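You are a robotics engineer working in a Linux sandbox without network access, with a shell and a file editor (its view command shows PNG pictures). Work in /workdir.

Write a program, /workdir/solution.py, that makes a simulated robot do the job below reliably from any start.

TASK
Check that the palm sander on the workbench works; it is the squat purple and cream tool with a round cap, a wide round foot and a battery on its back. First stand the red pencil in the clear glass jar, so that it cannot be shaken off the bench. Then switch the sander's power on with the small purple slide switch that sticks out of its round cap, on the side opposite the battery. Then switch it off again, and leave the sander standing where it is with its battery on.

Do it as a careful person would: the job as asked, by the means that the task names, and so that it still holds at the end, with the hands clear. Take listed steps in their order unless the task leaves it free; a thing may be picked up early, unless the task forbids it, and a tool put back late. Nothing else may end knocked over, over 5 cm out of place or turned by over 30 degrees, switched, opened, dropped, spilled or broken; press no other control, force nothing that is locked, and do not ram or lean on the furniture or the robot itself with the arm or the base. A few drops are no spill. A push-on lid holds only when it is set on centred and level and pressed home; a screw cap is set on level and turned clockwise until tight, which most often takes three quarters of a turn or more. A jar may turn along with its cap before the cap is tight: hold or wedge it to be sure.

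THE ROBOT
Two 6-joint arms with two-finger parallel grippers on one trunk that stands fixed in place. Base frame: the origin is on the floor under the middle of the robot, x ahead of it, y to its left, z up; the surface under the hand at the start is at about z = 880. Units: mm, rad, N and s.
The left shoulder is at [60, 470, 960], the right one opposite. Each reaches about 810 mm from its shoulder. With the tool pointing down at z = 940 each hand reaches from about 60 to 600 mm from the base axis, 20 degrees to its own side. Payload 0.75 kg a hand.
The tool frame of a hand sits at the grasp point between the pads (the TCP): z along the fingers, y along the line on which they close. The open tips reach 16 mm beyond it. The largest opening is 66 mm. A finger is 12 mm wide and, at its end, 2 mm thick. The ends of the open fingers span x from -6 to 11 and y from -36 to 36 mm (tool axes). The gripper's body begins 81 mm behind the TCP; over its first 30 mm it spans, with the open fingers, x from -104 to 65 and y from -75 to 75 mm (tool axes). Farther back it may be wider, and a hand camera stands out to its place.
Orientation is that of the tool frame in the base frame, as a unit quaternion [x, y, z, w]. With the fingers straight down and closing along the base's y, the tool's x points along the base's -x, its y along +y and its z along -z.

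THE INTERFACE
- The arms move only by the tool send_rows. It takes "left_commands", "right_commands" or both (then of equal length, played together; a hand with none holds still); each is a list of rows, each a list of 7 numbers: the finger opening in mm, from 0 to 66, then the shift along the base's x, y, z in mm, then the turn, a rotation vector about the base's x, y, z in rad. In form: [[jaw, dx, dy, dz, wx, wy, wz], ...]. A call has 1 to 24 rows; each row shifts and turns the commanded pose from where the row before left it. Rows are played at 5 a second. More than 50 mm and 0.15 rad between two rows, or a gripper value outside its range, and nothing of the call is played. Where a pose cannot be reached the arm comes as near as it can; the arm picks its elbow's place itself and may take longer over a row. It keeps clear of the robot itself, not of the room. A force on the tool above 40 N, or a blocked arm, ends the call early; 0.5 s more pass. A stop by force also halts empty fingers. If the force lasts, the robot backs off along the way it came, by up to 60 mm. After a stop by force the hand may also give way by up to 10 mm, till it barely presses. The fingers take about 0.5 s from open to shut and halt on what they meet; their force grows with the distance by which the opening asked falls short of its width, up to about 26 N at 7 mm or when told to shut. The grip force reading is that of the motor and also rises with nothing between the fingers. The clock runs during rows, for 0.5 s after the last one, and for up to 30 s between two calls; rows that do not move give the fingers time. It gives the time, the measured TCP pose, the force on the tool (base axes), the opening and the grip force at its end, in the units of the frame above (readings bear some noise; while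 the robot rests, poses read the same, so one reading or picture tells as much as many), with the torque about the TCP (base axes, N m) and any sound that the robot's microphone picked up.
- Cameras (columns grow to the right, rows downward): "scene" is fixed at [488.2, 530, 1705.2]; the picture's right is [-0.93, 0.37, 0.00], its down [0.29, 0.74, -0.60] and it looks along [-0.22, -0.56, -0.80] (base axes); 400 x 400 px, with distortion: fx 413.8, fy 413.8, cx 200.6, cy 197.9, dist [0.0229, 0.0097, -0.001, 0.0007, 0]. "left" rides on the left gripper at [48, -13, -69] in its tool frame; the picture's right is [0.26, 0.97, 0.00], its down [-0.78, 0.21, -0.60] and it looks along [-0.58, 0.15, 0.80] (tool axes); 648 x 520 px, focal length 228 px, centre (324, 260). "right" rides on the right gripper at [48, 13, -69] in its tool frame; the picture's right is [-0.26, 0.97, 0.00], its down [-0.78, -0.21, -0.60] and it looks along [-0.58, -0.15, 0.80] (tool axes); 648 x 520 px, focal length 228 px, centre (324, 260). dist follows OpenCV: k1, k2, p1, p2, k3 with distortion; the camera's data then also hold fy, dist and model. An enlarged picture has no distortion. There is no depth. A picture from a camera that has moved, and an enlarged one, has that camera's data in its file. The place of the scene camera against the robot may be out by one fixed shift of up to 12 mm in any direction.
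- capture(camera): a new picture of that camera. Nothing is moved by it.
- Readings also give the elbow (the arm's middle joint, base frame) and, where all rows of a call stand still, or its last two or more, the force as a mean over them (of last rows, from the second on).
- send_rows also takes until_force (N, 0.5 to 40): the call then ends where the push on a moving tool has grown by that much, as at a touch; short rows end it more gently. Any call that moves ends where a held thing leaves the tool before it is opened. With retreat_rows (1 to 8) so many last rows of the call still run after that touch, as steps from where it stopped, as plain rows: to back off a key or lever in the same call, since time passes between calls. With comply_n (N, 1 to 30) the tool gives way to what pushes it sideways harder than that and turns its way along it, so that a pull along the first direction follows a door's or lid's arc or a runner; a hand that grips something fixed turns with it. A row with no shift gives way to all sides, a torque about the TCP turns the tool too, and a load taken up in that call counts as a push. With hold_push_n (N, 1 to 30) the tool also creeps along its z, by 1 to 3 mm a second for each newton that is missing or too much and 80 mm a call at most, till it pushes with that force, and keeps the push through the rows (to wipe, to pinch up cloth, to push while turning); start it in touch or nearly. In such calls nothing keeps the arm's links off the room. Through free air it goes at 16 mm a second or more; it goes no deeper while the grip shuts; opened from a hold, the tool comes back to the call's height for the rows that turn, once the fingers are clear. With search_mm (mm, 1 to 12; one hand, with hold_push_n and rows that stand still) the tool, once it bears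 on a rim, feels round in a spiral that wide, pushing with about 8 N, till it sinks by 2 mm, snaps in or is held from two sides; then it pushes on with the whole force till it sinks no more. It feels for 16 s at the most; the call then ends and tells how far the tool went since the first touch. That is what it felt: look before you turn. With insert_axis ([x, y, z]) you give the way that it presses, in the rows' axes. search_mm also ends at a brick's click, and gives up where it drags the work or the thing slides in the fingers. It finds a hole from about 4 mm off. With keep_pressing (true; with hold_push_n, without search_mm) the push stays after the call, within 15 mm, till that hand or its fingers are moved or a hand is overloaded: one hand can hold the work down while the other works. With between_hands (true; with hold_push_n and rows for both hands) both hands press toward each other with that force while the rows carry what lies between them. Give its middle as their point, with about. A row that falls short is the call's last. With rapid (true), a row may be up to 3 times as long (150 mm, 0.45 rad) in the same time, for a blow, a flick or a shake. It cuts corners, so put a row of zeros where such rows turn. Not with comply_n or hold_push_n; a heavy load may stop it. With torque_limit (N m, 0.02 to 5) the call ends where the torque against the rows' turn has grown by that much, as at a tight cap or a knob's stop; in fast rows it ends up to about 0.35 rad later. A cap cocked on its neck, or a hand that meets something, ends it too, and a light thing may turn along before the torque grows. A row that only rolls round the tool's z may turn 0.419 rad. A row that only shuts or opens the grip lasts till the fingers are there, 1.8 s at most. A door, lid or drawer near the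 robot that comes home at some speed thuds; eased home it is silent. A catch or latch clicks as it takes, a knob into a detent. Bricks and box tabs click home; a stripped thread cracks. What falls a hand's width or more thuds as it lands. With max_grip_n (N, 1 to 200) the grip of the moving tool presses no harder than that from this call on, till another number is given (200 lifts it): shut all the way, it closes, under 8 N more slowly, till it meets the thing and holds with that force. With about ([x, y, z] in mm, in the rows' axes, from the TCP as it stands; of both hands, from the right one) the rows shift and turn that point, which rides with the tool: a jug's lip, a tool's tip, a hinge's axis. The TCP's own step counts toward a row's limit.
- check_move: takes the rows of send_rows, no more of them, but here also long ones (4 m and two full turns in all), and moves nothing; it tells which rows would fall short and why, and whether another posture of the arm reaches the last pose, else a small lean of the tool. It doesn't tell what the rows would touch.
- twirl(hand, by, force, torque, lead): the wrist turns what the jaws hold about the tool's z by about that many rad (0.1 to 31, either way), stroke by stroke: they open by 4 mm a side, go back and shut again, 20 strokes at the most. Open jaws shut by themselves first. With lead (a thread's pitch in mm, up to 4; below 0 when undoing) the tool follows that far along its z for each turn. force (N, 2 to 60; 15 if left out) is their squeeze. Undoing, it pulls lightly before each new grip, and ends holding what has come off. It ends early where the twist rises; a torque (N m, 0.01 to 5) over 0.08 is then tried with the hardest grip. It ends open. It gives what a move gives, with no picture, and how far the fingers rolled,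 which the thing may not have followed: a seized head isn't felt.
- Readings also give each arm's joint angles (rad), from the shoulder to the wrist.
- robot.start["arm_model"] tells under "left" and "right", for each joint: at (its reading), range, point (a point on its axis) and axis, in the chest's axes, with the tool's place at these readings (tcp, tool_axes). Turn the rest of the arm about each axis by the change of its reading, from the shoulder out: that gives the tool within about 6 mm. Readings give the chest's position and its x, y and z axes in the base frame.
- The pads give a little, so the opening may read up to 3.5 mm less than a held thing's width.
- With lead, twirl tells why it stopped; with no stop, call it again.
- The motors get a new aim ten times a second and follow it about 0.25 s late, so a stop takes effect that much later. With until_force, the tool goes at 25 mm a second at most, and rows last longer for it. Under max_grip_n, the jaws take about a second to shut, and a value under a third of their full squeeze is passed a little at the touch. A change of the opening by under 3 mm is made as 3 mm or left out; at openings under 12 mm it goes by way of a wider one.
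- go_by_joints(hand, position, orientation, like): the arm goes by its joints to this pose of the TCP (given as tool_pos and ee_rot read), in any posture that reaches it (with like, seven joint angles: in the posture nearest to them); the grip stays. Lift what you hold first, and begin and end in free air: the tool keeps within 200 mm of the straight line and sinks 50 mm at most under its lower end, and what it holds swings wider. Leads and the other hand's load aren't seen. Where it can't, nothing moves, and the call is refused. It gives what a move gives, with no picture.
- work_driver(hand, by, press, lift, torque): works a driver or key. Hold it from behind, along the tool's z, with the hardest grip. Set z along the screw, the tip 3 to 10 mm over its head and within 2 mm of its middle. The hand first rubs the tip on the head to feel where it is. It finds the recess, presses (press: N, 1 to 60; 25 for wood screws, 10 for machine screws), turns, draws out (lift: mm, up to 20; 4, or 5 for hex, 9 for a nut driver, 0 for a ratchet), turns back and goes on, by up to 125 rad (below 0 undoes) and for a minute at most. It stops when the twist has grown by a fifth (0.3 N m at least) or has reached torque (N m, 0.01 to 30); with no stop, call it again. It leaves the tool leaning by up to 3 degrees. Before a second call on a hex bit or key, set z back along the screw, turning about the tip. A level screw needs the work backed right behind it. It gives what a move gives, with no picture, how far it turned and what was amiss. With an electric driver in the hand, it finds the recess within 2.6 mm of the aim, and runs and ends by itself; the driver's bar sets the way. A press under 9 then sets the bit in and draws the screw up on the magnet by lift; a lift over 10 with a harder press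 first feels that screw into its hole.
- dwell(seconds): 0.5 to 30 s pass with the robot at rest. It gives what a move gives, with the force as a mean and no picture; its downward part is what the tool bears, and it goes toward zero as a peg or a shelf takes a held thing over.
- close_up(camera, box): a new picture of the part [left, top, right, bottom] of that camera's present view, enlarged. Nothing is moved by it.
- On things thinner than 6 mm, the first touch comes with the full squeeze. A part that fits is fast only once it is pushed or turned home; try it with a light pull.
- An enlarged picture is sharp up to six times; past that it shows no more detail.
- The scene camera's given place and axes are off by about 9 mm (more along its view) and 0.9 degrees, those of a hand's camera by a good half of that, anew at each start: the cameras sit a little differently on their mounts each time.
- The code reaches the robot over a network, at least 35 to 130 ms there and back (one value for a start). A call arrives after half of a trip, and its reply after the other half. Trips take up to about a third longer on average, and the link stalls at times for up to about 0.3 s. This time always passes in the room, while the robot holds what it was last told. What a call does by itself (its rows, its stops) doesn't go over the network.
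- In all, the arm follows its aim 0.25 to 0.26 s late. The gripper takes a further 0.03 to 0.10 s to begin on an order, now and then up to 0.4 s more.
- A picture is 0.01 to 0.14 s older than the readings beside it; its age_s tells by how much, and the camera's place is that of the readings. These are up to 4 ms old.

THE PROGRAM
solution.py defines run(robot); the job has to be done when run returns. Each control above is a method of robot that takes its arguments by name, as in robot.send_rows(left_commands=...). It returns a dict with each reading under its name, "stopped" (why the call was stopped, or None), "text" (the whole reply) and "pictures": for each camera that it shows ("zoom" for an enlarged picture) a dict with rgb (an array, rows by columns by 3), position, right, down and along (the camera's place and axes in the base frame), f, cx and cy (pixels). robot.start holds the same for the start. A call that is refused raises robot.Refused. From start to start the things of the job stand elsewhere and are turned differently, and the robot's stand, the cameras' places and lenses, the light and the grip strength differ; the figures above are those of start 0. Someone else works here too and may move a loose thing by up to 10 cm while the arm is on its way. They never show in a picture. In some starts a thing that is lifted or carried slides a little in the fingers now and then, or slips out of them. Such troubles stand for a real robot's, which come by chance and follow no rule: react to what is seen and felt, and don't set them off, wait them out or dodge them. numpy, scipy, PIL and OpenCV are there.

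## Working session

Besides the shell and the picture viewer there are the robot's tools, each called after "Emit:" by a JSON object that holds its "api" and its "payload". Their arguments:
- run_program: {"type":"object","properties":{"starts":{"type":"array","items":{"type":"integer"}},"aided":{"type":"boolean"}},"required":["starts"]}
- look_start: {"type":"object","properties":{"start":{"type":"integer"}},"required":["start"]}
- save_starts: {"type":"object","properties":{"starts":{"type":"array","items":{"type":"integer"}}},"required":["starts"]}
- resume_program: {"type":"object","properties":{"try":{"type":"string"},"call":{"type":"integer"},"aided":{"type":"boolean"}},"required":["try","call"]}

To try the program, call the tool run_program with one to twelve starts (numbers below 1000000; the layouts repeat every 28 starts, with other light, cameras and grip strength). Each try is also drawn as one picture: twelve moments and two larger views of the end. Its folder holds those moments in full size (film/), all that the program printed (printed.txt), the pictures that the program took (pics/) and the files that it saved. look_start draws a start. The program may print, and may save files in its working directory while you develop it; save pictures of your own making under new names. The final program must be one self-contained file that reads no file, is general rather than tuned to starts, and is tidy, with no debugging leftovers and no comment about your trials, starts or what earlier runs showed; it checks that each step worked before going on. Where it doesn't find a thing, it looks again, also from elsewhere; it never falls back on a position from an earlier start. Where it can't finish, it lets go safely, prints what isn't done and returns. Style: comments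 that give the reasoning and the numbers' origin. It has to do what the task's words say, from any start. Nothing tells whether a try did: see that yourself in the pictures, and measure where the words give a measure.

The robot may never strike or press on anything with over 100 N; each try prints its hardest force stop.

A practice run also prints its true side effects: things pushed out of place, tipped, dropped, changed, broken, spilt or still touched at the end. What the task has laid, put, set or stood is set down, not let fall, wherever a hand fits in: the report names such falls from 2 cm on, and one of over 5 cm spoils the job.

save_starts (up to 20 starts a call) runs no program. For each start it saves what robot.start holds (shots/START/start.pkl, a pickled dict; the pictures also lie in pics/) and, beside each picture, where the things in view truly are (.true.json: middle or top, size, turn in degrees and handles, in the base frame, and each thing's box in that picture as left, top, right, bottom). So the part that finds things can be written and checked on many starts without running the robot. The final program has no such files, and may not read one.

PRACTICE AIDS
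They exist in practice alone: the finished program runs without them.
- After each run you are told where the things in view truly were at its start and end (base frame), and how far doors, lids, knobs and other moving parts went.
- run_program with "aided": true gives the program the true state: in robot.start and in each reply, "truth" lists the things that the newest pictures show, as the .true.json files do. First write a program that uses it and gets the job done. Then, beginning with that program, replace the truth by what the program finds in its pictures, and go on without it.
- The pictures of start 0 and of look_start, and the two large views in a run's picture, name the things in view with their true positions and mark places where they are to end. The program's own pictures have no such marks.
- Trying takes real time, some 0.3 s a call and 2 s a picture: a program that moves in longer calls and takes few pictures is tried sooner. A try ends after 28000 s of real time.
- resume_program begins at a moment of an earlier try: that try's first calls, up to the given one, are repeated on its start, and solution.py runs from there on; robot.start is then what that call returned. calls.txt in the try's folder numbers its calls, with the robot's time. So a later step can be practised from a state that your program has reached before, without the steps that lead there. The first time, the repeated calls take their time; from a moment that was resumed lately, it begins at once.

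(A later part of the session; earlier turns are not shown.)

```bash
cd /workdir/dev; cat mk.sh devhead.py m1_geom.py m2_arm.py
```

```text
cd /workdir/dev; python3 build.py devhead.py m1_geom.py m2_arm.py m3_see.py m4_plan.py m5_job.py; python3 -c "
import sys; sys.path.insert(0,'/workdir'); import solution"
import pickle, time, traceback, os  # DEV
LOG = []  # DEV
DEBUG = {}  # DEV
NOTES = []  # DEV
def note(*a):  # DEV
    with np.printoptions(precision=1, suppress=True, linewidth=250):  # DEV
        NOTES.append(' '.join('%.2f' % x if isinstance(x, float) else str(x) for x in a))  # DEV
import numpy as _np; _np.set_printoptions(legacy='1.25')  # DEV
import itertools

import cv2
import numpy as np
from scipy.ndimage import map_coordinates
from scipy.optimize import least_squares
from scipy.spatial.transform import Rotation

UP = np.array([0.0, 0.0, 1.0])
BENCH = 880.0  # height of the bench top, from the robot's description


class Trouble(Exception):
    """A step could not be done, or could not be seen to have worked."""


# ---------------------------------------------------------------- geometry


def unit(v):
    v = np.asarray(v, float)
    return v / np.linalg.norm(v, axis=-1, keepdims=True)


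def rot(vector):
    return Rotation.from_rotvec(np.array(vector, float)).as_matrix()


def rotvec(matrix):
    return Rotation.from_matrix(matrix).as_rotvec()


def heading(angle):
    return np.array([np.cos(angle), np.sin(angle), 0.0])


def bearing(v):
    return float(np.arctan2(v[1], v[0]))


def wrap(angle):
    return (angle + np.pi) % (2 * np.pi) - np.pi


class Pose:
    """A rigid placing: calling it maps points from its own frame outward."""

    def __init__(self, p=(0, 0, 0), R=np.eye(3)):
        self.p, self.R = np.array(p, float), np.array(R, float)

    def __call__(self, points):
        return np.asarray(points, float) @ self.R.T + self.p

    def __matmul__(self, other):
        return Pose(self(other.p), self.R @ other.R)

    def inverse(self):
        return Pose(-self.R.T @ self.p, self.R.T)

    def shifted(self, by):
        return Pose(self.p + by, self.R)

    def toward(self, other, share):
        turn = rotvec(other.R @ self.R.T)
        return Pose(self.p + share * (other.p - self.p), rot(share * turn) @ self.R)

    def gap(self, other):
        """Distance (mm) and angle (rad) to another pose."""
        return np.linalg.norm(other.p - self.p), np.linalg.norm(rotvec(other.R @ self.R.T))


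def turn_about(point, vector):
    return Pose(point - rot(vector) @ point, rot(vector))


def hand_facing(forward, lean):
    """Tool axes with the hand camera looking along `forward` (a level direction)
    and the fingers leaning `lean` rad from straight down toward it."""
    z = np.sin(lean) * forward - np.cos(lean) * UP
    y = np.cross(UP, forward)
    return np.column_stack([np.cross(y, z), y, z])


def rings(profile, count=72):
    """Points on the solid of revolution with these (radius, height) corners."""
    a = np.linspace(0, 2 * np.pi, count, endpoint=False)
    return np.concatenate([np.column_stack([r * np.cos(a), r * np.sin(a), np.full(count, z)])
                           for r, z in profile])


def corners(low, high):
    return np.array([[x, y, z] for x in (low[0], high[0]) for y in (low[1], high[1])
                     for z in (low[2], high[2])], float)


# ---------------------------------------------------------------- pictures


class View:
    """A picture with its pinhole camera; lens distortion is taken out first."""

    def __init__(self, picture):
        self.f = np.array([picture["f"], picture.get("fy", picture["f"])], float)
        self.c = np.array([picture["cx"], picture["cy"]], float)
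        self.rgb = np.ascontiguousarray(picture["rgb"])
        if np.any(picture.get("dist", 0)):
            K = np.array([[self.f[0], 0, self.c[0]], [0, self.f[1], self.c[1]], [0, 0, 1]])
            self.rgb = cv2.undistort(self.rgb, K, np.array(picture["dist"], float))
        self.size = np.array(self.rgb.shape[1::-1])
        axes = np.column_stack([picture["right"], picture["down"], picture["along"]])
        self.pose = Pose(picture["position"], Rotation.from_matrix(axes).as_matrix())
        # Logarithms make colour a difference between channels, whatever the light;
        # adding 6 keeps the grain of near-black pixels from counting as colour.
        smooth = cv2.GaussianBlur(self.rgb.astype(np.float32), (0, 0), 0.8)
        r, g, b = np.moveaxis(np.log(smooth + 6), -1, 0)
        self.shade = g
        self.red = np.minimum(r - g, r - b) - np.maximum(g - b, 0)  # pencil 1, floor 0.3
        self.purple = (r + b) / 2 - g - np.abs(r - b) / 4           # sander 0.2, wood 0
        self.hidden = np.zeros(g.shape, np.uint8)                   # by the hand's own fingers

    def depth(self, points):
        return (np.asarray(points, float) - self.pose.p) @ self.pose.R[:, 2]

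    def pixel(self, points):
        local = (np.asarray(points, float) - self.pose.p) @ self.pose.R
        return local[..., :2] / np.maximum(local[..., 2:], 1.0) * self.f + self.c

    def ray(self, pixels):
        xy = (np.asarray(pixels, float) - self.c) / self.f
        return unit(np.concatenate([xy, np.ones(xy.shape[:-1] + (1,))], -1) @ self.pose.R.T)

    def at_height(self, pixels, z):
        ray = self.ray(pixels)
        return self.pose.p + ray * (z - self.pose.p[2]) / np.minimum(ray[..., 2:], -1e-3)

    def grain(self, point):
        """The size of a pixel at this point, in mm."""
        return self.depth(point) / self.f[0]

    def shows(self, pixels, margin=0):
        within = np.all((pixels >= margin) & (pixels <= self.size - 1 - margin), axis=-1)
        return within & (sample(self.hidden, pixels, order=0) == 0)

    def on_plane(self, image, plane, reach):
        """The image redrawn on a pose's xy plane from -reach to reach, one pixel a mm,
        rows along x; 0 where the camera sees nothing."""
        steps = np.arange(-reach, reach + 1)
        points = plane(np.stack(np.meshgrid(steps, steps, 0, indexing="ij"), -1)[:, :, 0])
        pixels = self.pixel(points).astype(np.float32)
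        return cv2.remap(image, pixels, None, cv2.INTER_LINEAR) * self.shows(pixels)

    def filled(self, points):
        """Mask of the convex hull of these points."""
        mask = np.zeros(self.rgb.shape[:2], np.uint8)
        hull = cv2.convexHull(np.clip(self.pixel(points), -3000, 3000).astype(np.float32))
        return cv2.fillConvexPoly(mask, np.round(hull * 16).astype(np.int32), 1, shift=4) > 0


def sample(image, pixels, order=1):
    return map_coordinates(image, [pixels[..., 1], pixels[..., 0]], order=order, mode="nearest")


# ---------------------------------------------------------------- the arms


# Balls that enclose a gripper (tool frame): fingers, rail, camera, side housing, motor.
HAND_BALLS = np.array([[3, 0, 0, 25], [0, 0, -40, 45], [0, 45, -87, 35], [0, -45, -87, 35],
                       [54, 0, -77, 30], [-80, 0, -110, 40], [0, 0, -130, 40], [0, 0, -180, 40]])


def between(balls, others):
    """The least gap between two sets of balls."""
    apart = np.linalg.norm(balls[:, None, :3] - others[:, :3], axis=2)
    return np.min(apart - balls[:, 3:] - others[:, 3])


class Chain:
    """Forward and inverse kinematics from robot.start["arm_model"]."""

    WEIGHT = np.array([1, 1, 1, 200, 200, 200.0])  # 1 rad counts as the hand's length

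    def __init__(self, start, side):
        model = start["arm_model"][side]
        chest = Pose(start["chest position"], np.array(start["chest axes"], float).T)
        self.used = [i for i, axis in enumerate(model["axis"]) if np.any(axis)]
        self.at = np.array(model["at"])[self.used]
        self.low, self.high = np.array(model["range"])[self.used].T
        self.points = chest(np.array(model["point"])[self.used])
        self.axes = unit(np.array(model["axis"])[self.used] @ chest.R.T)
        tool_axes = Rotation.from_matrix(np.array(model["tool_axes"]).T).as_matrix()
        self.tool = chest @ Pose(model["tcp"], tool_axes)
        shoulder, elbow, wrist = self.points[[1, 2, 4]]
        self.span = np.linalg.norm(elbow - shoulder) + np.linalg.norm(wrist - elbow)
        self.hand_length = np.linalg.norm(self.tool.p - wrist)

    def forward(self, q):
        """The tool's pose, and a point and an axis for each joint."""
        link, points, axes = Pose(), [], []
        turns = rot(self.axes * (q - self.at)[:, None])
        for point, axis, turn in zip(self.points, self.axes, turns):
            points.append(link(point))
            axes.append(link.R @ axis)
            link = link @ Pose(point - turn @ point, turn)
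        return link @ self.tool, np.array(points), np.array(axes)

    def inverse(self, goal, q, rounds=30):
        """Damped least squares from q: the joint angles and the miss in mm."""
        for _ in range(rounds):
            tool, points, axes = self.forward(q)
            miss = np.r_[goal.p - tool.p, rotvec(goal.R @ tool.R.T)] * self.WEIGHT
            if np.linalg.norm(miss) < 0.02:
                break
            J = np.vstack([np.cross(axes, tool.p - points).T, axes.T]) * self.WEIGHT[:, None]
            step = np.linalg.solve(J.T @ J + 16 * np.eye(6), J.T @ miss)
            q = np.clip(q + step * min(1, 0.5 / np.abs(step).max()), self.low, self.high)
        return q, np.linalg.norm(miss)

    def path(self, start, end):
        """Postures along an even turn of all joints, inside a row's 50 mm and 0.15 rad."""
        poses = [self.forward(q)[0] for q in np.linspace(start, end, 13)]
        steps = np.array([a.gap(b) for a, b in zip(poses, poses[1:])]) / [35, 0.12]
        count = int(max(12 * steps.max(), np.abs(end - start).max() / 0.12)) + 2
        return np.linspace(start, end, count)[1:]

    def balls(self, q):
        """Balls (x, y, z, radius) that enclose the arm, the two fingers' first."""
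        tool, joints, _ = self.forward(q)
        links = np.concatenate([np.linspace(joints[4], joints[2], 6),
                                np.linspace(joints[2], joints[1], 5)])
        return np.r_[np.c_[tool(HAND_BALLS[:, :3]), HAND_BALLS[:, 3]],
                     np.c_[links, np.full(len(links), 55)]]

    def ease(self, q):
        """How far (rad) a posture is from a joint's stop, a straight elbow or a
        straight wrist; near the last two a small step needs a large joint turn."""
        return min(np.min(q - self.low), np.min(self.high - q), q[2] - 0.3, q[4] - 0.25)

    def posture(self, goal):
        """Joint angles for a pose with elbow up and wrist bent down, or None."""
        wrist = goal([0, 0, -self.hand_length])
        if np.linalg.norm(wrist - self.points[1]) > self.span:
            return None
        q = np.array([self.at[0], 0.0, 1.3, 0.0, 1.3, 0.0])
        tool, points, axes = self.forward(q)
        swing = bearing(wrist - points[1]) - bearing(points[4] - points[1])
        q[0] += wrap(swing) * axes[0][2]
        tool, points, axes = self.forward(q)
        upright = tool.R.T @ rot(np.cross(goal.R[:, 2], tool.R[:, 2])) @ goal.R
        q[5] = bearing(upright[:, 0]) * (axes[5] @ tool.R[:, 2])
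        for roll in (q[5], -q[5]):
            found, miss = self.inverse(goal, np.clip(np.r_[q[:5], roll], self.low, self.high))
            if miss < 0.5 and self.ease(found) > 0.12 and abs(found[3]) < 2.2:
                return found
        return None


class Arm:
    """One arm. Rows are steps of the commanded pose, so that pose is tracked here."""

    # How far each joint trails its command before it slips (rad), measured by
    # reversing in small steps; taken a little low so that it never overshoots.
    DRAG = np.array([0.003, 0.013, 0.008, 0.002, 0.004, 0.002])

    def __init__(self, robot, side):
        self.robot, self.side = robot, side
        self.chain = Chain(robot.start, side)
        self.read(robot.start)
        self.command = self.pose
        self.jaw = 66.0
        self.bias = np.zeros(6)  # command less reading at the middle of each joint's drag
        self.eye = View(robot.start["pictures"][side])  # the camera, in the tool frame
        self.eye.pose = self.pose.inverse() @ self.eye.pose
        self.mount = Pose()      # mends the camera's given place
        # At rest the hand is ahead of its own shoulder, 300 mm over the bench.
        shoulder = self.chain.points[1]
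        self.rest = Pose([shoulder[0] + 220, 0.9 * shoulder[1], BENCH + 300], hand_facing(heading(0), 0))

    def read(self, reply):
        self.reply = reply
        side = self.side
        self.pose = Pose(reply[side + "_tool_pos"],
                         Rotation.from_quat(reply[side + "_ee_rot"]).as_matrix())
        # The pose is read more finely than the joint angles are.
        joints = np.array(reply[side + "_joint angles"])[self.chain.used]
        self.q = self.chain.inverse(self.pose, joints)[0]
        self.opening = reply[side + "_opening"]

    def play(self, poses, jaw=None, **options):
        """Send one row for each commanded pose. True if nothing stopped it."""
        self.jaw = self.jaw if jaw is None else float(np.clip(jaw, 0, 66))
        for first in range(0, len(poses), 24):
            rows = []
            for pose in poses[first:first + 24]:
                step = np.r_[pose.p - self.command.p, rotvec(pose.R @ self.command.R.T)]
                rows.append([self.jaw] + step.tolist())
                self.command = pose
            self.read(self.robot.send_rows(**{self.side + "_commands": rows}, **options))
            if self.reply["stopped"]:
                note('STOPPED', self.reply["text"])  # DEV
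                self.command = self.chain.forward(self.q + self.bias)[0]
                return False
        return True

    def grip(self, jaw, rows=3, **options):
        return self.play([self.command] * rows, jaw, **options)

    def press(self, force, rows=4, step=(0, 0, 0), jaw=None):
        """Bear down with about that force, shifting by `step` in each row."""
        before = self.pose
        poses = [self.command.shifted((i + 1) * np.array(step)) for i in range(rows)]
        done = self.play(poses, jaw, hold_push_n=force, insert_axis=(-UP).tolist())
        if done:  # The robot has moved its own command down about as far as the tool sank.
            self.command = self.command.shifted(UP * (self.pose.p[2] - before.p[2]))
        return done

    def go(self, goal, stride=30.0, turn=0.1, jaw=None, **options):
        """Go straight until the *reading* is at the goal: each joint's command leads
        by its drag, the way it has to turn. `stride` is the mm per row (0.2 s)."""
        chain, start = self.chain, self.command
        distance, angle = self.pose.gap(goal)
        target = before = self.q
        for share in np.linspace(0, 1, int(max(distance / 40, angle / 0.2)) + 2)[1:]:
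            before = target
            target, miss = chain.inverse(self.pose.toward(goal, share), target)
        if miss > 3:
            raise Trouble("the %s hand cannot reach where it has to go" % self.side)
        lag = chain.inverse(start, self.q)[0] - self.q
        moving = np.abs(target - before) > 0.0007
        way = np.sign(target - before)
        lead = np.where(moving, self.bias + way * self.DRAG,
                        np.clip(lag, self.bias - self.DRAG / 2, self.bias + self.DRAG / 2))
        end = chain.forward(target + lead)[0]
        distance, angle = start.gap(end)
        count = int(max(distance / stride, angle / turn)) + 1
        poses = [start.toward(end, (i + 1) / count) for i in range(count)]
        if not self.play(poses + [end], jaw, **options):
            return False
        self.bias = np.where(moving, target + lead - self.q - way * self.DRAG, self.bias)
        return True

    def swing(self, target):
        """Turn all joints evenly to a posture; no wrist can flip on such a way."""
        start = self.chain.inverse(self.command, self.q)[0]
        end = target + self.bias + np.sign(target - self.q) * self.DRAG
        return self.play([self.chain.forward(q)[0] for q in self.chain.path(start, end)])

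    def settle(self, goal, within=0.8, **options):
        """Go to the goal and mend what the soft joints leave over."""
        for _ in range(5):
            if not self.go(goal, **options):
                return False
            distance, angle = self.pose.gap(goal)
            note('      settle', self.side, self.pose.p - goal.p, np.degrees(angle))  # DEV
            if distance < within and angle < 0.01 + within / 200:
                break
        return True

    def look(self, target, span):
        """An enlarged picture of about `span` mm round a place, or of as much of that
        as the hand's camera sees. Its camera is placed truly against the fingers."""
        eye, local = self.eye, self.pose.inverse()(target)
        size = eye.size * np.clip(span / eye.grain(local) / eye.size[0], 0.2, 1)
        corner = np.clip(eye.pixel(local) - size / 2, 0, eye.size - size)
        box = [int(v) for v in np.r_[corner, corner + size]]
        reply = self.robot.close_up(camera=self.side, box=box)
        view = View(reply["pictures"]["zoom"])
        view.pose = self.pose @ self.mount @ self.pose.inverse() @ view.pose
        for side in (1, -1):
            view.hidden |= view.filled(self.pose(finger_points(self.opening, side, FINGER[:, 0])))
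        margin = 2 * int(1.5 / view.grain(self.pose(TIP))) + 1
        view.hidden = cv2.dilate(view.hidden, np.ones((margin, margin)))
        LOG.append(dict(side=self.side, pic=reply["pictures"]["zoom"], reply=self.reply, truth=reply.get('truth'), p=view.pose.p, R=view.pose.R, hidden=np.packbits(view.hidden), tag=DEBUG.pop('tag', '')))  # DEV
        note('  look', len(LOG) - 1, LOG[-1]['tag'], self.side, 't', self.reply['time_s'], self.pose.p, 'open', self.opening)  # DEV
        return view

    def find_fingers(self):
        """The camera sits up to 12 mm off its given place, more than the switch stands
        out. So see where the fingers are in its pictures, at two openings."""
        sights = []
        for jaw in (50, 25):
            self.grip(jaw)
            DEBUG['tag'] = 'calib'  # DEV
            view = self.look(self.pose(TIP), 115)
            view.pose, view.hidden[:] = self.pose.inverse() @ view.pose, 0
            sights.append((view, self.opening))
        fingers = fit_fingers(sights)
        note('  fingers', DEBUG['fingers'])  # DEV
        if fingers is not None:
            self.mount = fingers.inverse() @ self.mount
        return fingers is not None
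```

```bash
cd /workdir/dev; cat m3_see.py
```

```text
# ---------------------------------------------------------------- shapes
# Sizes in mm. They belong to the things themselves and come from outlines fitted
# to close pictures.

PENCIL_LENGTH, PENCIL_RADIUS = 172.0, 4.0
PAINT_LENGTH = 134.0  # the red part; point and eraser take about the same from each end
JAR_RADIUS, JAR_HEIGHT, JAR_FLOOR = 36.0, 108.0, 7.0
RIM_RADIUS = 30.5  # to the middle of the glass at the mouth

TIP = np.array([3.0, 0.0, 16.0])  # between the ends of the fingers, in the tool frame
# Sections of a finger: tool z, from x, to x, and from y, to y beyond half the opening.
FINGER = np.array([[16, -2, 8, 0, 1.6], [-20, -14.5, 15.1, 3.3, 17.7],
                   [-48, -25, 26, 6, 25], [-74, -18, 20, 8, 27]])

# The sander's frame: origin under the middle of the foot, x toward the switch, z up.
# Its convex parts, each with whether it is purple (else cream).
CAP = rings([(35.8, 105.9), (41.8, 115), (42.3, 122), (40.4, 130), (36.6, 134.6),
             (20, 139.7), (0, 142)])
BATTERY = np.concatenate([corners((-61, -35.2, 38), (-88, 35.2, 148)),
                          corners((-97, -35.2, 38), (-88, 35.2, 144.5)),
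                          corners((-100.4, -35.2, 38), (-88, 35.2, 136)),
                          corners((-52, -28, 44), (-88, 28, 128))])
SANDER = [(rings([(61.5, 1.6), (61.5, 9), (59.2, 14.1), (35.6, 45.8), (36.1, 47.3)]), True),
          (rings([(9.6, 38), (9.6, 65)], 24)[:, [0, 2, 1]] + 33 * UP, True),  # dust port
          (rings([(36.1, 47.3), (34.1, 63.5)]), False),
          (rings([(34.1, 63.5), (35.5, 105.9)]), False),
          (corners((-52, -28, 44), (-28, 28, 124)), False),                   # battery's seat
          (CAP, True), (BATTERY, True)]
# The switch is 16 mm wide, spans z = 114 to 128 and stands out to x = 49.
SWITCH_Y = {False: -4.4, True: 4.6}  # its middle when off and when on


def finger_points(opening, side, depths):
    """The four corners of a finger's section at each of these tool z."""
    x0, x1, y0, y1 = (np.interp(-np.asarray(depths), -FINGER[:, 0], c) for c in FINGER.T[1:])
    return np.concatenate([np.column_stack([x, side * (opening / 2 + y), depths])
                           for x in (x0, x1) for y in (y0, y1)])


# ---------------------------------------------------------------- fitting outlines


def paint(view, pose, parts):
    """Which part shows in each pixel (0 for none, else its place in the list that is
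    returned too, counted from 1). Parts are drawn from the farthest to the nearest."""
    far = [-np.linalg.norm(pose(points.mean(0)) - view.pose.p) for points, _ in parts]
    parts = [parts[i] for i in np.argsort(far)]
    labels = np.zeros(view.shade.shape, np.uint8)
    for label, (points, _) in enumerate(parts, 1):
        labels[view.filled(pose(points))] = label
    return labels, parts


def square_to(directions):
    return unit(directions)[..., ::-1] * [1, -1]


def outline(view, pose, parts):
    """Model points on the visible borders of the marked parts, with the picture
    direction that leads out of the marked colour there."""
    labels, parts = paint(view, pose, parts)
    marks = np.array([False] + [marked for _, marked in parts])
    found, normals = [], []
    for label, (points, marked) in enumerate(parts, 1):
        pixels = view.pixel(pose(points))
        hull = cv2.convexHull(pixels.astype(np.float32), returnPoints=False)[:, 0]
        hull = np.r_[hull, hull[0]]
        sides = np.diff(pixels[hull], axis=0)
        run = np.r_[0, np.cumsum(np.linalg.norm(sides, axis=1))]
        stops = np.linspace(0, run[-1], int(np.clip(run[-1] / 4, 20, 400)), endpoint=False)
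        dense = np.column_stack([np.interp(stops, run, c) for c in points[hull].T])
        at = view.pixel(pose(dense))
        normal = square_to(sides[np.searchsorted(run, stops, "right") - 1])
        inner, outer = (sample(labels, at + d * normal, order=0) for d in (-3, 3))
        keep = view.shows(at, 6) & (inner == label) & (outer < label) & (marks[outer] != marked)
        found.append(dense[keep])
        normals.append(normal[keep] * (1 if marked else -1))
    return np.concatenate(found), np.concatenate(normals)


def strongest(steps, signal, weight, reach, least):
    """For each row the step at which the signal peaks, near ones preferred; nan where
    it stays under `least`. A parabola through the neighbours places it finely."""
    merit = signal * weight * np.exp(-0.5 * (steps / reach) ** 2)
    rows, best = np.arange(len(signal)), np.clip(merit.argmax(1), 1, len(steps) - 2)
    a, b, c = (signal[rows, best + k] for k in (-1, 0, 1))
    fine = np.clip(0.5 * (a - c) / np.minimum(a - 2 * b + c, -1e-6), -1, 1)
    return np.where(merit.max(1) > least, steps[best] + fine * (steps[1] - steps[0]), np.nan)


def trace_edges(view, mark, pose, points, normals, reach):
    """How far (pixels) along each normal the marked, darker colour really ends."""
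    steps = np.arange(-reach - 4, reach + 4.1, 0.5)
    line = view.pixel(pose(points))[:, None] + steps[:, None] * normals[:, None]
    light, marked = sample(np.exp(view.shade), line), sample(mark, line)
    rise, leaves = light[:, 9:-7] - light[:, 7:-9], marked[:, :-16] * (1 - marked[:, 16:])
    return view, points, normals, strongest(steps[8:-8], rise, leaves, reach, 4)  # above the grain


def fit_pose(trace, start, doubt, reaches):
    """Move a pose until a model's outline lies on what the pictures show.

    trace(pose, reach) gives for each picture: its view, model points on the outline,
    their normals in the picture, and how far along these the outline is seen.
    doubt is how far the start may be out in shift (mm) and turn (rad).
    Returns the pose and the share of the outline that the pictures confirm."""
    def placed(x):
        return Pose(start.p + x[:3], rot(x[3:]) @ start.R)

    def misses(x):
        pose = placed(x)
        return np.concatenate([np.sum((view.pixel(pose(points)) - pixels) * normals, axis=1)
                               for view, points, pixels, normals in seen])

    x = np.zeros(6)
    for reach in reaches:
        seen, total = [], 0
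        for view, points, normals, offsets in trace(placed(x), reach):
            pixels = view.pixel(placed(x)(points)) + offsets[:, None] * normals
            ok, total = np.isfinite(offsets), total + len(points)
            seen.append((view, points[ok], pixels[ok], normals[ok]))
        scale = max(reach / 5, 0.5)
        x = least_squares(lambda x: np.r_[misses(x), scale * x / doubt], x, loss="cauchy",
                          f_scale=scale, x_scale=[1, 1, 1, 0.01, 0.01, 0.01], max_nfev=15).x
    # A model that is mostly out of view is not confirmed by the little that shows.
    return placed(x), np.sum(np.abs(misses(x)) < 1.3) / max(total, 60)


def ramp(values, low, high):
    return np.clip((values - low) / (high - low), 0, 1)


def summits(score, least, count):
    """Places of the highest local maxima."""
    places = np.argwhere((score == cv2.dilate(score, np.ones((15, 15)))) & (score > least))
    return places[np.argsort(-score[tuple(places.T)])][:count]


def levelling(view, thing):
    """A camera is read up to 6 degrees wrong. This is the move that mends that, by
    turning it until a thing stands upright and lifting it until that is on the bench."""
    mend = turn_about(view.pose.p, np.cross(thing.R[:, 2], UP))
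    return mend.shifted((BENCH - mend(thing.p)[2]) * UP)


# ---------------------------------------------------------------- the fingers


def fit_fingers(sights):
    """Where the fingers truly lie in the tool frame that the camera's data assume, or
    None. sights: (view in the tool frame, opening); the fingers must stand out dark."""
    def trace(pose, reach):
        for view, opening in sights:
            parts = [(finger_points(opening, side, [16, -20]) - TIP, True) for side in (1, -1)]
            points, normals = outline(view, pose, parts)
            near = points[:, 2] > -26  # the straight, tapered ends
            bench = np.percentile(view.shade, 75)
            dark = 1 - ramp(view.shade, bench - 0.45, bench - 0.25)
            yield trace_edges(view, dark, pose, points[near], normals[near], reach)

    doubt = np.array([5, 5, 5, 0.005, 0.005, 0.005])  # of a hand camera's mount
    reaches = np.array([12, 8, 5, 2.5, 1, 0.5]) / sights[0][0].grain(TIP)
    pose, share = fit_pose(trace, Pose(TIP), doubt, reaches)
    DEBUG['fingers'] = (round(share, 2), pose.p - TIP, np.degrees(rotvec(pose.R)))  # DEV
    return pose @ Pose(-TIP) if share > 0.8 else None


# ---------------------------------------------------------------- the sander


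def fit_sander(view, start, reaches=(20, 14, 10, 6, 4, 3)):
    """The sander's pose near `start`, or None if the picture does not bear it out."""
    purple = ramp(view.purple, 0.0, 0.06)

    def trace(pose, reach):
        yield trace_edges(view, purple, pose, *outline(view, pose, SANDER), reach)

    pose, share = fit_pose(trace, start, np.array([20, 20, 10, 0.05, 0.05, 0.1]), reaches)
    DEBUG['share'] = round(share, 2)  # DEV
    upright = pose.R[2, 2] > np.cos(0.17) and abs(pose.p[2] - BENCH) < 45
    return pose if share > 0.5 and upright else None


def find_sander(view, centre):
    """Try each purple patch as large as the cap for it, with the battery on every side
    in turn. Other purple tools do not have this outline."""
    purple = ramp(view.purple, 0.0, 0.06)
    flat = view.on_plane(purple, Pose(centre + 122 * UP), 330)
    radius = 3 * np.hypot(*np.mgrid[-18:19, -18:19])
    core, band = radius < 38, (radius > 46) & (radius < 54)
    caps = cv2.filter2D(flat[::3, ::3], -1, core / core.sum() - 0.6 * band / band.sum())
    guesses = []
    for place in summits(caps, 0.3, 6):
        for angle in np.radians(np.arange(0, 360, 15)):
            pose = Pose(centre + np.r_[3 * place - 330, 0], rot(angle * UP))
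            labels, parts = paint(view, pose, SANDER)
            marked = np.array([False] + [marked for _, marked in parts])[labels]
            inside = marked & (view.hidden == 0)
            around = (cv2.dilate(labels, np.ones((15, 15))) > 0) & ~marked & (view.hidden == 0)
            if inside.any() and around.any():
                guesses.append((purple[inside].mean() - purple[around].mean(), pose))
    guesses.sort(key=lambda guess: -guess[0])
    DEBUG['guess'] = [round(float(g[0]), 2) for g in guesses[:1] + [g for g in guesses if np.linalg.norm(g[1].p - guesses[0][1].p) > 50][:1]]  # DEV
    fits = (fit_sander(view, pose) for contrast, pose in guesses[:3] if contrast > 0.4)
    return next((pose for pose in fits if pose is not None), None)


def lamp_lit(view, sander):
    """Whether the green power lamp in the middle of the cap is alight. Only the cap's
    crown counts, as the battery shows green too."""
    crown = sander(rings([(16, 140)]))
    if not view.shows(view.pixel(sander(rings([(5, 141)])))).all():
        raise Trouble("the sander's lamp is out of sight")
    r, g, b = np.moveaxis(view.rgb.astype(int), -1, 0)
    glow = (g - np.maximum(r, b) > 25) & view.filled(crown)
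    DEBUG['glow'] = glow.sum() * view.grain(crown[0]) ** 2  # DEV
    return glow.sum() * view.grain(crown[0]) ** 2 > 1.0  # mm^2


# ---------------------------------------------------------------- the jar


def fit_rim(view, start, contrast):
    """The pose of the jar's rim near `start`, and the share of it that shows as a line
    darker than its sides by at least `contrast` (as a logarithm)."""
    ring, grain = rings([(RIM_RADIUS, 0)], 90), view.grain(start.p)
    side = int(2 * max(2.5 / grain, 2))  # half pixels from the line to clear of it

    def trace(pose, reach):
        pixels = view.pixel(pose(ring))
        normals = square_to(np.roll(pixels, -1, 0) - np.roll(pixels, 1, 0))
        keep = view.shows(pixels)
        steps = np.arange(-int(2 * reach) - side, int(2 * reach) + side + 1) / 2
        shade = sample(view.shade, pixels[keep, None] + steps[:, None] * normals[keep, None])
        dark = np.minimum(shade[:, :-2 * side], shade[:, 2 * side:]) - shade[:, side:-side]
        yield view, ring[keep], normals[keep], strongest(steps[side:-side], dark, 1, reach, contrast)

    reaches = np.maximum(np.array([5, 3.5, 2.5, 2]) / grain, 2)
    return fit_pose(trace, start, np.array([15, 15, 15, 0.04, 0.04, 0.01]), reaches)


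def find_jar(view, centre, reach, contrast, nods=(0,)):
    """The pose of the middle of the jar's underside, or None. Of clear glass only the
    rim shows well, as a thin dark ring; a ring stain on the bench is far paler.
    In a slanting view its size hangs on the camera's tilt, so several `nods` are tried."""
    mouth = centre + JAR_HEIGHT * UP
    width = 2 * int(max(3 / view.grain(mouth), 2)) + 1
    lines = ramp(cv2.morphologyEx(view.shade, cv2.MORPH_BLACKHAT, np.ones((width, width))), 0.08, 0.4)
    off = np.abs(np.hypot(*np.mgrid[-44:45, -44:45]) - RIM_RADIUS)
    ring, beside = off < 2, (off > 7) & (off < 12)
    level_axis = heading(bearing(mouth - view.pose.p) + np.pi / 2)
    guesses = []
    for nod in nods:
        plane = turn_about(view.pose.p, nod * level_axis) @ Pose(mouth)
        flat = cv2.dilate(view.on_plane(lines, plane, reach + 45), np.ones((3, 3)))
        score = cv2.filter2D(flat, -1, ring / ring.sum() - beside / beside.sum())
        guesses += [(score[tuple(place)], plane @ Pose(np.r_[place - reach - 45, 0]))
                    for place in summits(score, 0.1, 4)]
    fits = []
    DEBUG['jar'] = []  # DEV
    for _, start in sorted(guesses, key=lambda guess: -guess[0])[:6]:
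        rim, share = fit_rim(view, start, contrast)
        DEBUG['jar'].append((round(float(_), 2), round(float(share), 2), round(start.gap(rim)[0])))  # DEV
        if share > 0.6 and start.gap(rim)[0] < 0.12 * view.depth(start.p):
            fits.append((share, rim @ Pose(-JAR_HEIGHT * UP)))
    return max(fits, key=lambda fit: fit[0])[1] if fits else None


# ---------------------------------------------------------------- the pencil


def red_streaks(view):
    """Straight red streaks in the picture, largest first, each as its two end pixels
    and its width. Pieces in one line are joined, as glints and the jar's rim cut it."""
    _, labels, stats, _ = cv2.connectedComponentsWithStats((view.red > 0.5).astype(np.uint8))
    large = np.flatnonzero(stats[1:, cv2.CC_STAT_AREA] >= 12) + 1
    pixels = np.argwhere(np.isin(labels, large))[:, ::-1]
    owner = labels[pixels[:, 1], pixels[:, 0]]
    streaks = []
    for label in large[np.argsort(-stats[large, cv2.CC_STAT_AREA])][:8]:
        members = owner == label
        if members.sum() < 12:
            continue
        for _ in range(3):
            middle = pixels[members].mean(0)
            _, spread, axes = np.linalg.svd(pixels[members] - middle, full_matrices=False)
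            width = spread[1] * np.sqrt(12 / members.sum()) + 1  # of an evenly filled strip
            run, aside = axes @ (pixels - middle).T
            past = np.abs(run - np.clip(run, run[members].min(), run[members].max()))
            members = members | ((np.abs(aside) < width) & (past < 6 * width))
        owner[members] = 0
        if spread[0] > 3 * spread[1]:
            ends = middle + np.outer([run[members].min(), run[members].max()], axes[0])
            streaks.append((ends, width))
    return streaks


def find_lying_pencil(view, bench):
    """The two ends of the pencil on the bench, or None. Its length is known, so it is
    enough that one end of its paint is in plain sight."""
    for pixels, width in red_streaks(view):
        ends = view.at_height(pixels, BENCH + PENCIL_RADIUS)
        length, along = np.linalg.norm(ends[1] - ends[0]), unit(ends[1] - ends[0])
        if not (45 < length < 165 and 4 < width * view.grain(ends.mean(0)) < 16):
            continue
        beyond = ends + np.outer([-4, 4], along)
        plain = view.shows(view.pixel(beyond)) & ~bench.hides(view.pose.p, beyond)
        DEBUG['pencil'] = (round(length), plain)  # DEV
        if plain.sum() == 1 or (plain.all() and length > 105):
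            middles = ends + np.outer([1, -1], along) * PAINT_LENGTH / 2
            return middles[plain].mean(0) + np.outer([-1, 1], along) * PENCIL_LENGTH / 2
    return None
```

```bash
cd /workdir/dev; cat m4_plan.py
```

```text
# ---------------------------------------------------------------- room for the hand

# Blocks that enclose a gripper more closely, as (low, high) corners in the tool frame:
# rail, camera, its stalk, side housing, its stalk, motor and wrist.
HAND_BLOCKS = [((-19, -75, -100), (25, 75, -74)), ((42, -25, -90), (66, 25, -64)),
               ((25, -19, -88), (42, 19, -76)), ((-104, -26, -135), (-55, 26, -86)),
               ((-55, -12, -125), (-30, 12, -100)), ((-32, -22, -140), (25, 22, -100)),
               ((-38, -38, -235), (38, 38, -140))]
EYE = np.array([48.0, 0.0, -69.0])  # about where either hand's camera sits
JAW_WIDE = 30.0  # leaves 11 mm each side of the pencil and 7 mm each side of the switch


def block(low, high, step=16):
    grid = [np.linspace(a, b, int((b - a) / step) + 2) for a, b in zip(low, high)]
    points = np.stack(np.meshgrid(*grid), -1).reshape(-1, 3)
    return points[np.any((points == low) | (points == high), axis=1)]


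HAND = np.concatenate([block(*b) for b in HAND_BLOCKS])


def hand_points(opening):
    depths = np.arange(16, -75, -9)
    return np.concatenate([HAND] + [finger_points(opening, side, depths) for side in (1, -1)])


def outside(*excess):
    """Signed distance to a box or cylinder, from how far each bound is passed."""
    excess = np.stack(excess)
    return np.linalg.norm(np.maximum(excess, 0), axis=0) + np.minimum(excess.max(0), 0)


class Bench:
    """Where the things of the job were last seen; None for what was not."""

    def __init__(self):
        self.sander = None  # its pose
        self.jar = None     # the middle of its underside
        self.pencil = None  # its two ends, while it lies on the bench
        self.jar_filled = False

    def to_sander(self, points):
        if self.sander is None:
            return np.full(points.shape[:-1], 200.0)
        x, y, z = np.moveaxis(self.sander.inverse()(points), -1, 0)
        r = np.hypot(x, y)
        return np.min([outside(r - 62, z - 15), outside(r - 52, z - 30), outside(r - 45, z - 142),
                       outside(abs(x + 68) - 33, abs(y) - 36, abs(z - 92) - 56),  # battery
                       outside(abs(x) - 12, abs(y - 45) - 22, z - 45)], axis=0)   # dust port

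    def distance(self, points):
        """From each point to the nearer of sander and jar."""
        if self.jar is None:
            return self.to_sander(points)
        # A pencil leaning in the jar reaches about 65 mm from its axis, on any side.
        radius, height = (65, JAR_FLOOR + PENCIL_LENGTH) if self.jar_filled else (JAR_RADIUS, JAR_HEIGHT)
        x, y, z = np.moveaxis(points - self.jar, -1, 0)
        return np.minimum(self.to_sander(points), outside(np.hypot(x, y) - radius, z - height))

    def hides(self, eye, points, margin=5):
        """Whether the sander stands between the eye and each of these points."""
        return self.to_sander(np.linspace(points, eye, 40)).min(0) < margin

    def room(self, poses, points):
        """The least clearance of these tool points over these poses. A point's place
        is the less sure the farther it is from the tips: 0.06 per mm covers 3.5 degrees."""
        doubt = 0.06 * np.linalg.norm(points - TIP, axis=1)
        return min(np.min(self.distance(pose(points)) - doubt) for pose in poses)


def with_point_at(axes, point, place):
    """The tool pose with these axes that puts a tool point at a place."""
    return Pose(place - axes @ point, axes)


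def aimed(axes, target, distance, angle=0.2, aside=0.0):
    """The pose with these axes whose camera has the target that far away, `angle` rad
    from the fingers' direction and `aside` rad to one side. The view is free from -0.2
    to 0.45 rad; the finger tips show at 0.49."""
    aim = EYE + distance * unit([-np.sin(angle), np.tan(aside), np.cos(angle)])
    return with_point_at(axes, aim, target)


# ---------------------------------------------------------------- ways to hold the pencil


class Hold:
    """The pencil in the fingers, pinched `length` mm from its lower end. That end points
    to the camera's side and `slant` rad ahead, so that the hand can stay above the jar;
    `swerve` is how far it points out of the fingers' plane."""

    PINCH = TIP - [0, 0, PENCIL_RADIUS]

    def __init__(self, length, slant, swerve=0.0):
        self.length, self.slant, self.swerve = length, slant, swerve
        self.way = unit([np.cos(slant), swerve, np.sin(slant)])
        self.end = self.PINCH + length * self.way

    def points(self, distances=np.linspace(0, PENCIL_LENGTH, 18)):
        """Tool points that far up the pencil from its lower end."""
        return self.end - np.outer(distances, self.way)

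    def sweep(self):
        """Where the pencil may be after a slip: 20 mm out and 0.4 rad round."""
        return np.concatenate([Hold(self.length + 20, self.slant + turn).points()
                               for turn in (-0.4, 0, 0.4)])

    def lying(self, lower, upper):
        """The tool pose at which the pencil so held lies level between these ends."""
        return with_point_at(hand_facing(unit(upper - lower), -self.slant), self.end, lower)


def pick_worth(chain, bench, pose):
    """How good a pose on the bench and the way down to it are, or None if they won't do."""
    path = [pose.shifted(height * UP) for height in (0, 30, 60, 100, 150)]
    room = bench.room(path, hand_points(JAW_WIDE))
    postures = [chain.posture(p) for p in (path[0], path[-1])] if room > 3 else [None]
    if any(q is None for q in postures):
        return None
    return min(room, 25) + 30 * min(min(map(chain.ease, postures)), 0.5)


def plan_pick(chain, bench, lengths, slants):
    """The best hold of the lying pencil with its (lower, upper) ends, or None."""
    found = []
    for ends, length, slant in itertools.product((bench.pencil, bench.pencil[::-1]), lengths, slants):
        hold = Hold(length, slant)
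        worth = pick_worth(chain, bench, hold.lying(*ends))
        if worth is not None:
            found.append((worth + 30 * slant - 0.1 * abs(length - 135), hold, ends))
    return max(found, key=lambda way: way[0])[1:] if found else None


def insertion(chain, bench, hold, angle):
    """Poses that stand the held pencil in the jar with the hand facing that way:
    (worth, [over the mouth, just in it, near the floor], drawn back), or None."""
    forward, depth, found = heading(angle), JAR_HEIGHT - JAR_FLOOR, []
    for tilt in np.radians([0, 8, 16]):
        axes = hand_facing(forward, np.pi / 2 - hold.slant - tilt)
        down = axes @ hold.way
        # The lower end goes in at the middle of the mouth; when it is down, the pencil
        # crosses the jar's axis at half height. The last 15 mm are felt for.
        foot = bench.jar + UP * (JAR_FLOOR + depth / 2) - down * depth / 2 / down[2]
        ends = [bench.jar + (JAR_HEIGHT + 45) * UP, bench.jar + (JAR_HEIGHT - 25) * UP, foot + 15 * UP]
        poses = [with_point_at(axes, hold.end, end) for end in ends]
        away = poses[2].shifted(-60 * forward + 30 * UP)
        room = bench.room(poses + [away], hand_points(JAW_WIDE))
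        low = min(poses[2](HAND)[:, 2]) - BENCH
        postures = [chain.posture(p) for p in (poses[0], poses[2], away)] if room > 3 and low > 45 else [None]
        if all(q is not None for q in postures):
            ease, swing = min(map(chain.ease, postures)), np.abs(np.diff(postures, axis=0)).max()
            found.append((min(room, 30) + 40 * min(ease, 0.5) - 30 * tilt - 10 * swing, poses, away))
    return max(found, key=lambda way: way[0]) if found else None


def fit_hold(sights, tool, hold, error):
    """The hold and the tool's true offset from its reading that explain the pencil's
    streaks in these views; also the largest miss that is left, in mm.
    sights: (view, the streak's lower and upper pixel, whether the lower is the paint's end)."""
    def placed(x):
        return Hold(hold.length + x[3], hold.slant + x[4], hold.swerve + x[5]), error + x[:3]

    def misses(x):
        held, offset = placed(x)
        bare = (PENCIL_LENGTH - PAINT_LENGTH) / 2
        painted, found = tool(held.points([bare, bare + 80])) + offset, []
        for view, pixels, whole in sights:
            low, high = view.pixel(painted)
            off = (pixels - low) * view.grain(painted[0])
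            found += [*(off @ square_to(high - low)), whole * off[0] @ unit(high - low)]
        return np.array(found)

    doubt = np.array([15, 15, 12, 12, 0.3, 0.2])  # against pictures that are good to 2 mm
    x = least_squares(lambda x: np.r_[misses(x) / 2, x / doubt], np.zeros(6), x_scale=doubt).x
    return (*placed(x), np.abs(misses(x)).max())


# ---------------------------------------------------------------- places to look from


class Lookout:
    """A pose from which the free hand's camera sees the jar's mouth."""

    def __init__(self, pose, balls, mouth, worth):
        eye = pose(EYE)
        self.pose, self.balls, self.worth, self.side = pose, balls, worth, bearing(eye - mouth)
        self.sight = np.c_[np.linspace(mouth, eye, 20)[4:], np.full(16, 10)]

    def clear_of(self, balls):
        return between(self.balls, balls) > 40 and between(self.sight, balls) > 0


def find_lookouts(chain, bench):
    """Lookouts within this arm's reach that see past the sander. Near ones are worth more,
    and so are steep ones, from which the rim shows as a wide oval against the bench."""
    mouth = bench.jar + JAR_HEIGHT * UP
    rim, deep = mouth + rings([(RIM_RADIUS, 0)], 8), bench.jar + np.outer([25, 60], UP)
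    hand, found = hand_points(66), []
    for angle, lean, aside, distance in itertools.product(
            np.radians(np.arange(-30, 151, 10)), (0.55, 0.75, 0.9, 1.05), (-0.45, 0, 0.45),
            (320, 380, 440, 500, 560, 620)):
        pose = aimed(hand_facing(heading(angle), lean), mouth, distance, 0.08, aside)
        q = chain.posture(pose) if pose(HAND)[:, 2].min() > BENCH + 160 else None
        if q is None or bench.hides(pose(EYE), rim, 8).any() or bench.room([pose], hand) < 25:
            continue
        worth = (20 * min(chain.ease(q), 0.4) - 0.03 * distance - 20 * max(lean - 0.75, 0)
                 - 4 * bench.hides(pose(EYE), deep).sum() - 4 * abs(aside))
        found.append(Lookout(pose, chain.balls(q), mouth, worth))
    return found


def best_pair(lookouts):
    """Two good lookouts that see the jar from well different sides: (merit, pair), or None."""
    worth, side = np.array([[place.worth, place.side] for place in lookouts]).reshape(-1, 2).T
    cross = np.abs(np.sin(side[:, None] - side))
    merit = np.where(cross > 0.3, worth[:, None] + worth + 40 * np.minimum(cross, 0.85), -np.inf)
    if not np.isfinite(merit).any():
        return None
    return merit.max(), [lookouts[i] for i in np.unravel_index(merit.argmax(), merit.shape)]


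def plan_facing(chain, bench, hold, lookouts):
    """The best way for the holding hand to face at the jar, and the lookouts that it
    leaves free; or None."""
    found = []
    for angle in np.radians(np.arange(-150, 151, 15)):
        way = insertion(chain, bench, hold, angle)
        if way is not None:
            worth, poses, away = way
            balls = np.concatenate([chain.balls(chain.posture(p)) for p in (poses[0], poses[2], away)])
            free = [place for place in lookouts if place.clear_of(balls)]
            pair = best_pair(free)
            if pair is not None:
                found.append((worth + pair[0], angle, free))
    return max(found, key=lambda way: way[0])[1:] if found else None


def plain_views(chain, bench):
    """Poses that have the finger tips against bare bench, the likeliest first. The bench
    is known to run sideways under the sander, and to be bare away from the things."""
    found = []
    for dx, y in itertools.product((-30, -70, 10), np.arange(-500, 501, 40)):
        spot = np.array([bench.sander.p[0] + dx, y, BENCH])
        pose = aimed(hand_facing(heading(0), 0), spot, 240, 0.49)
        clear = bench.distance(spot + 60 * UP)
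        if bench.pencil is not None:
            clear = min(clear, np.linalg.norm(np.linspace(*bench.pencil, 12) - spot, axis=1).min())
        if bench.room([pose], hand_points(66)) > 30 and chain.posture(pose) is not None:
            found.append((min(clear, 130) - 0.3 * abs(dx + 30) - 0.03 * abs(y), pose))
    poses = []
    for _, pose in sorted(found, key=lambda spot: -spot[0]):
        if all(pose.gap(other)[0] > 70 for other in poses):
            poses.append(pose)
    return poses


def plan_switch(chain, sander):
    """The pose, in the sander's frame, that pinches the switch were it at y = 0.

    The fingers come from above, leaning 20 degrees toward the cap so that their edges
    run upright past it, or leaning more where the arm's reach needs that. The tips'
    corners stay 1 mm off the cap, which leaves them 5 mm of the switch."""
    for lean in np.radians([20, 30, 40, 50, 60, 70]):
        corner = np.array([43.5, 0, np.interp(lean, [0.35, 0.9], [115, 122])])
        pinch = with_point_at(hand_facing(heading(np.pi), lean), [-2, 0, 16], corner)
        postures = [chain.posture(sander @ pinch.shifted(by)) for by in ([0, 0, 0], [45, 0, 55])]
        if all(q is not None and chain.ease(q) > 0.3 for q in postures):
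            return pinch
    raise Trouble("the switch is out of reach")
```

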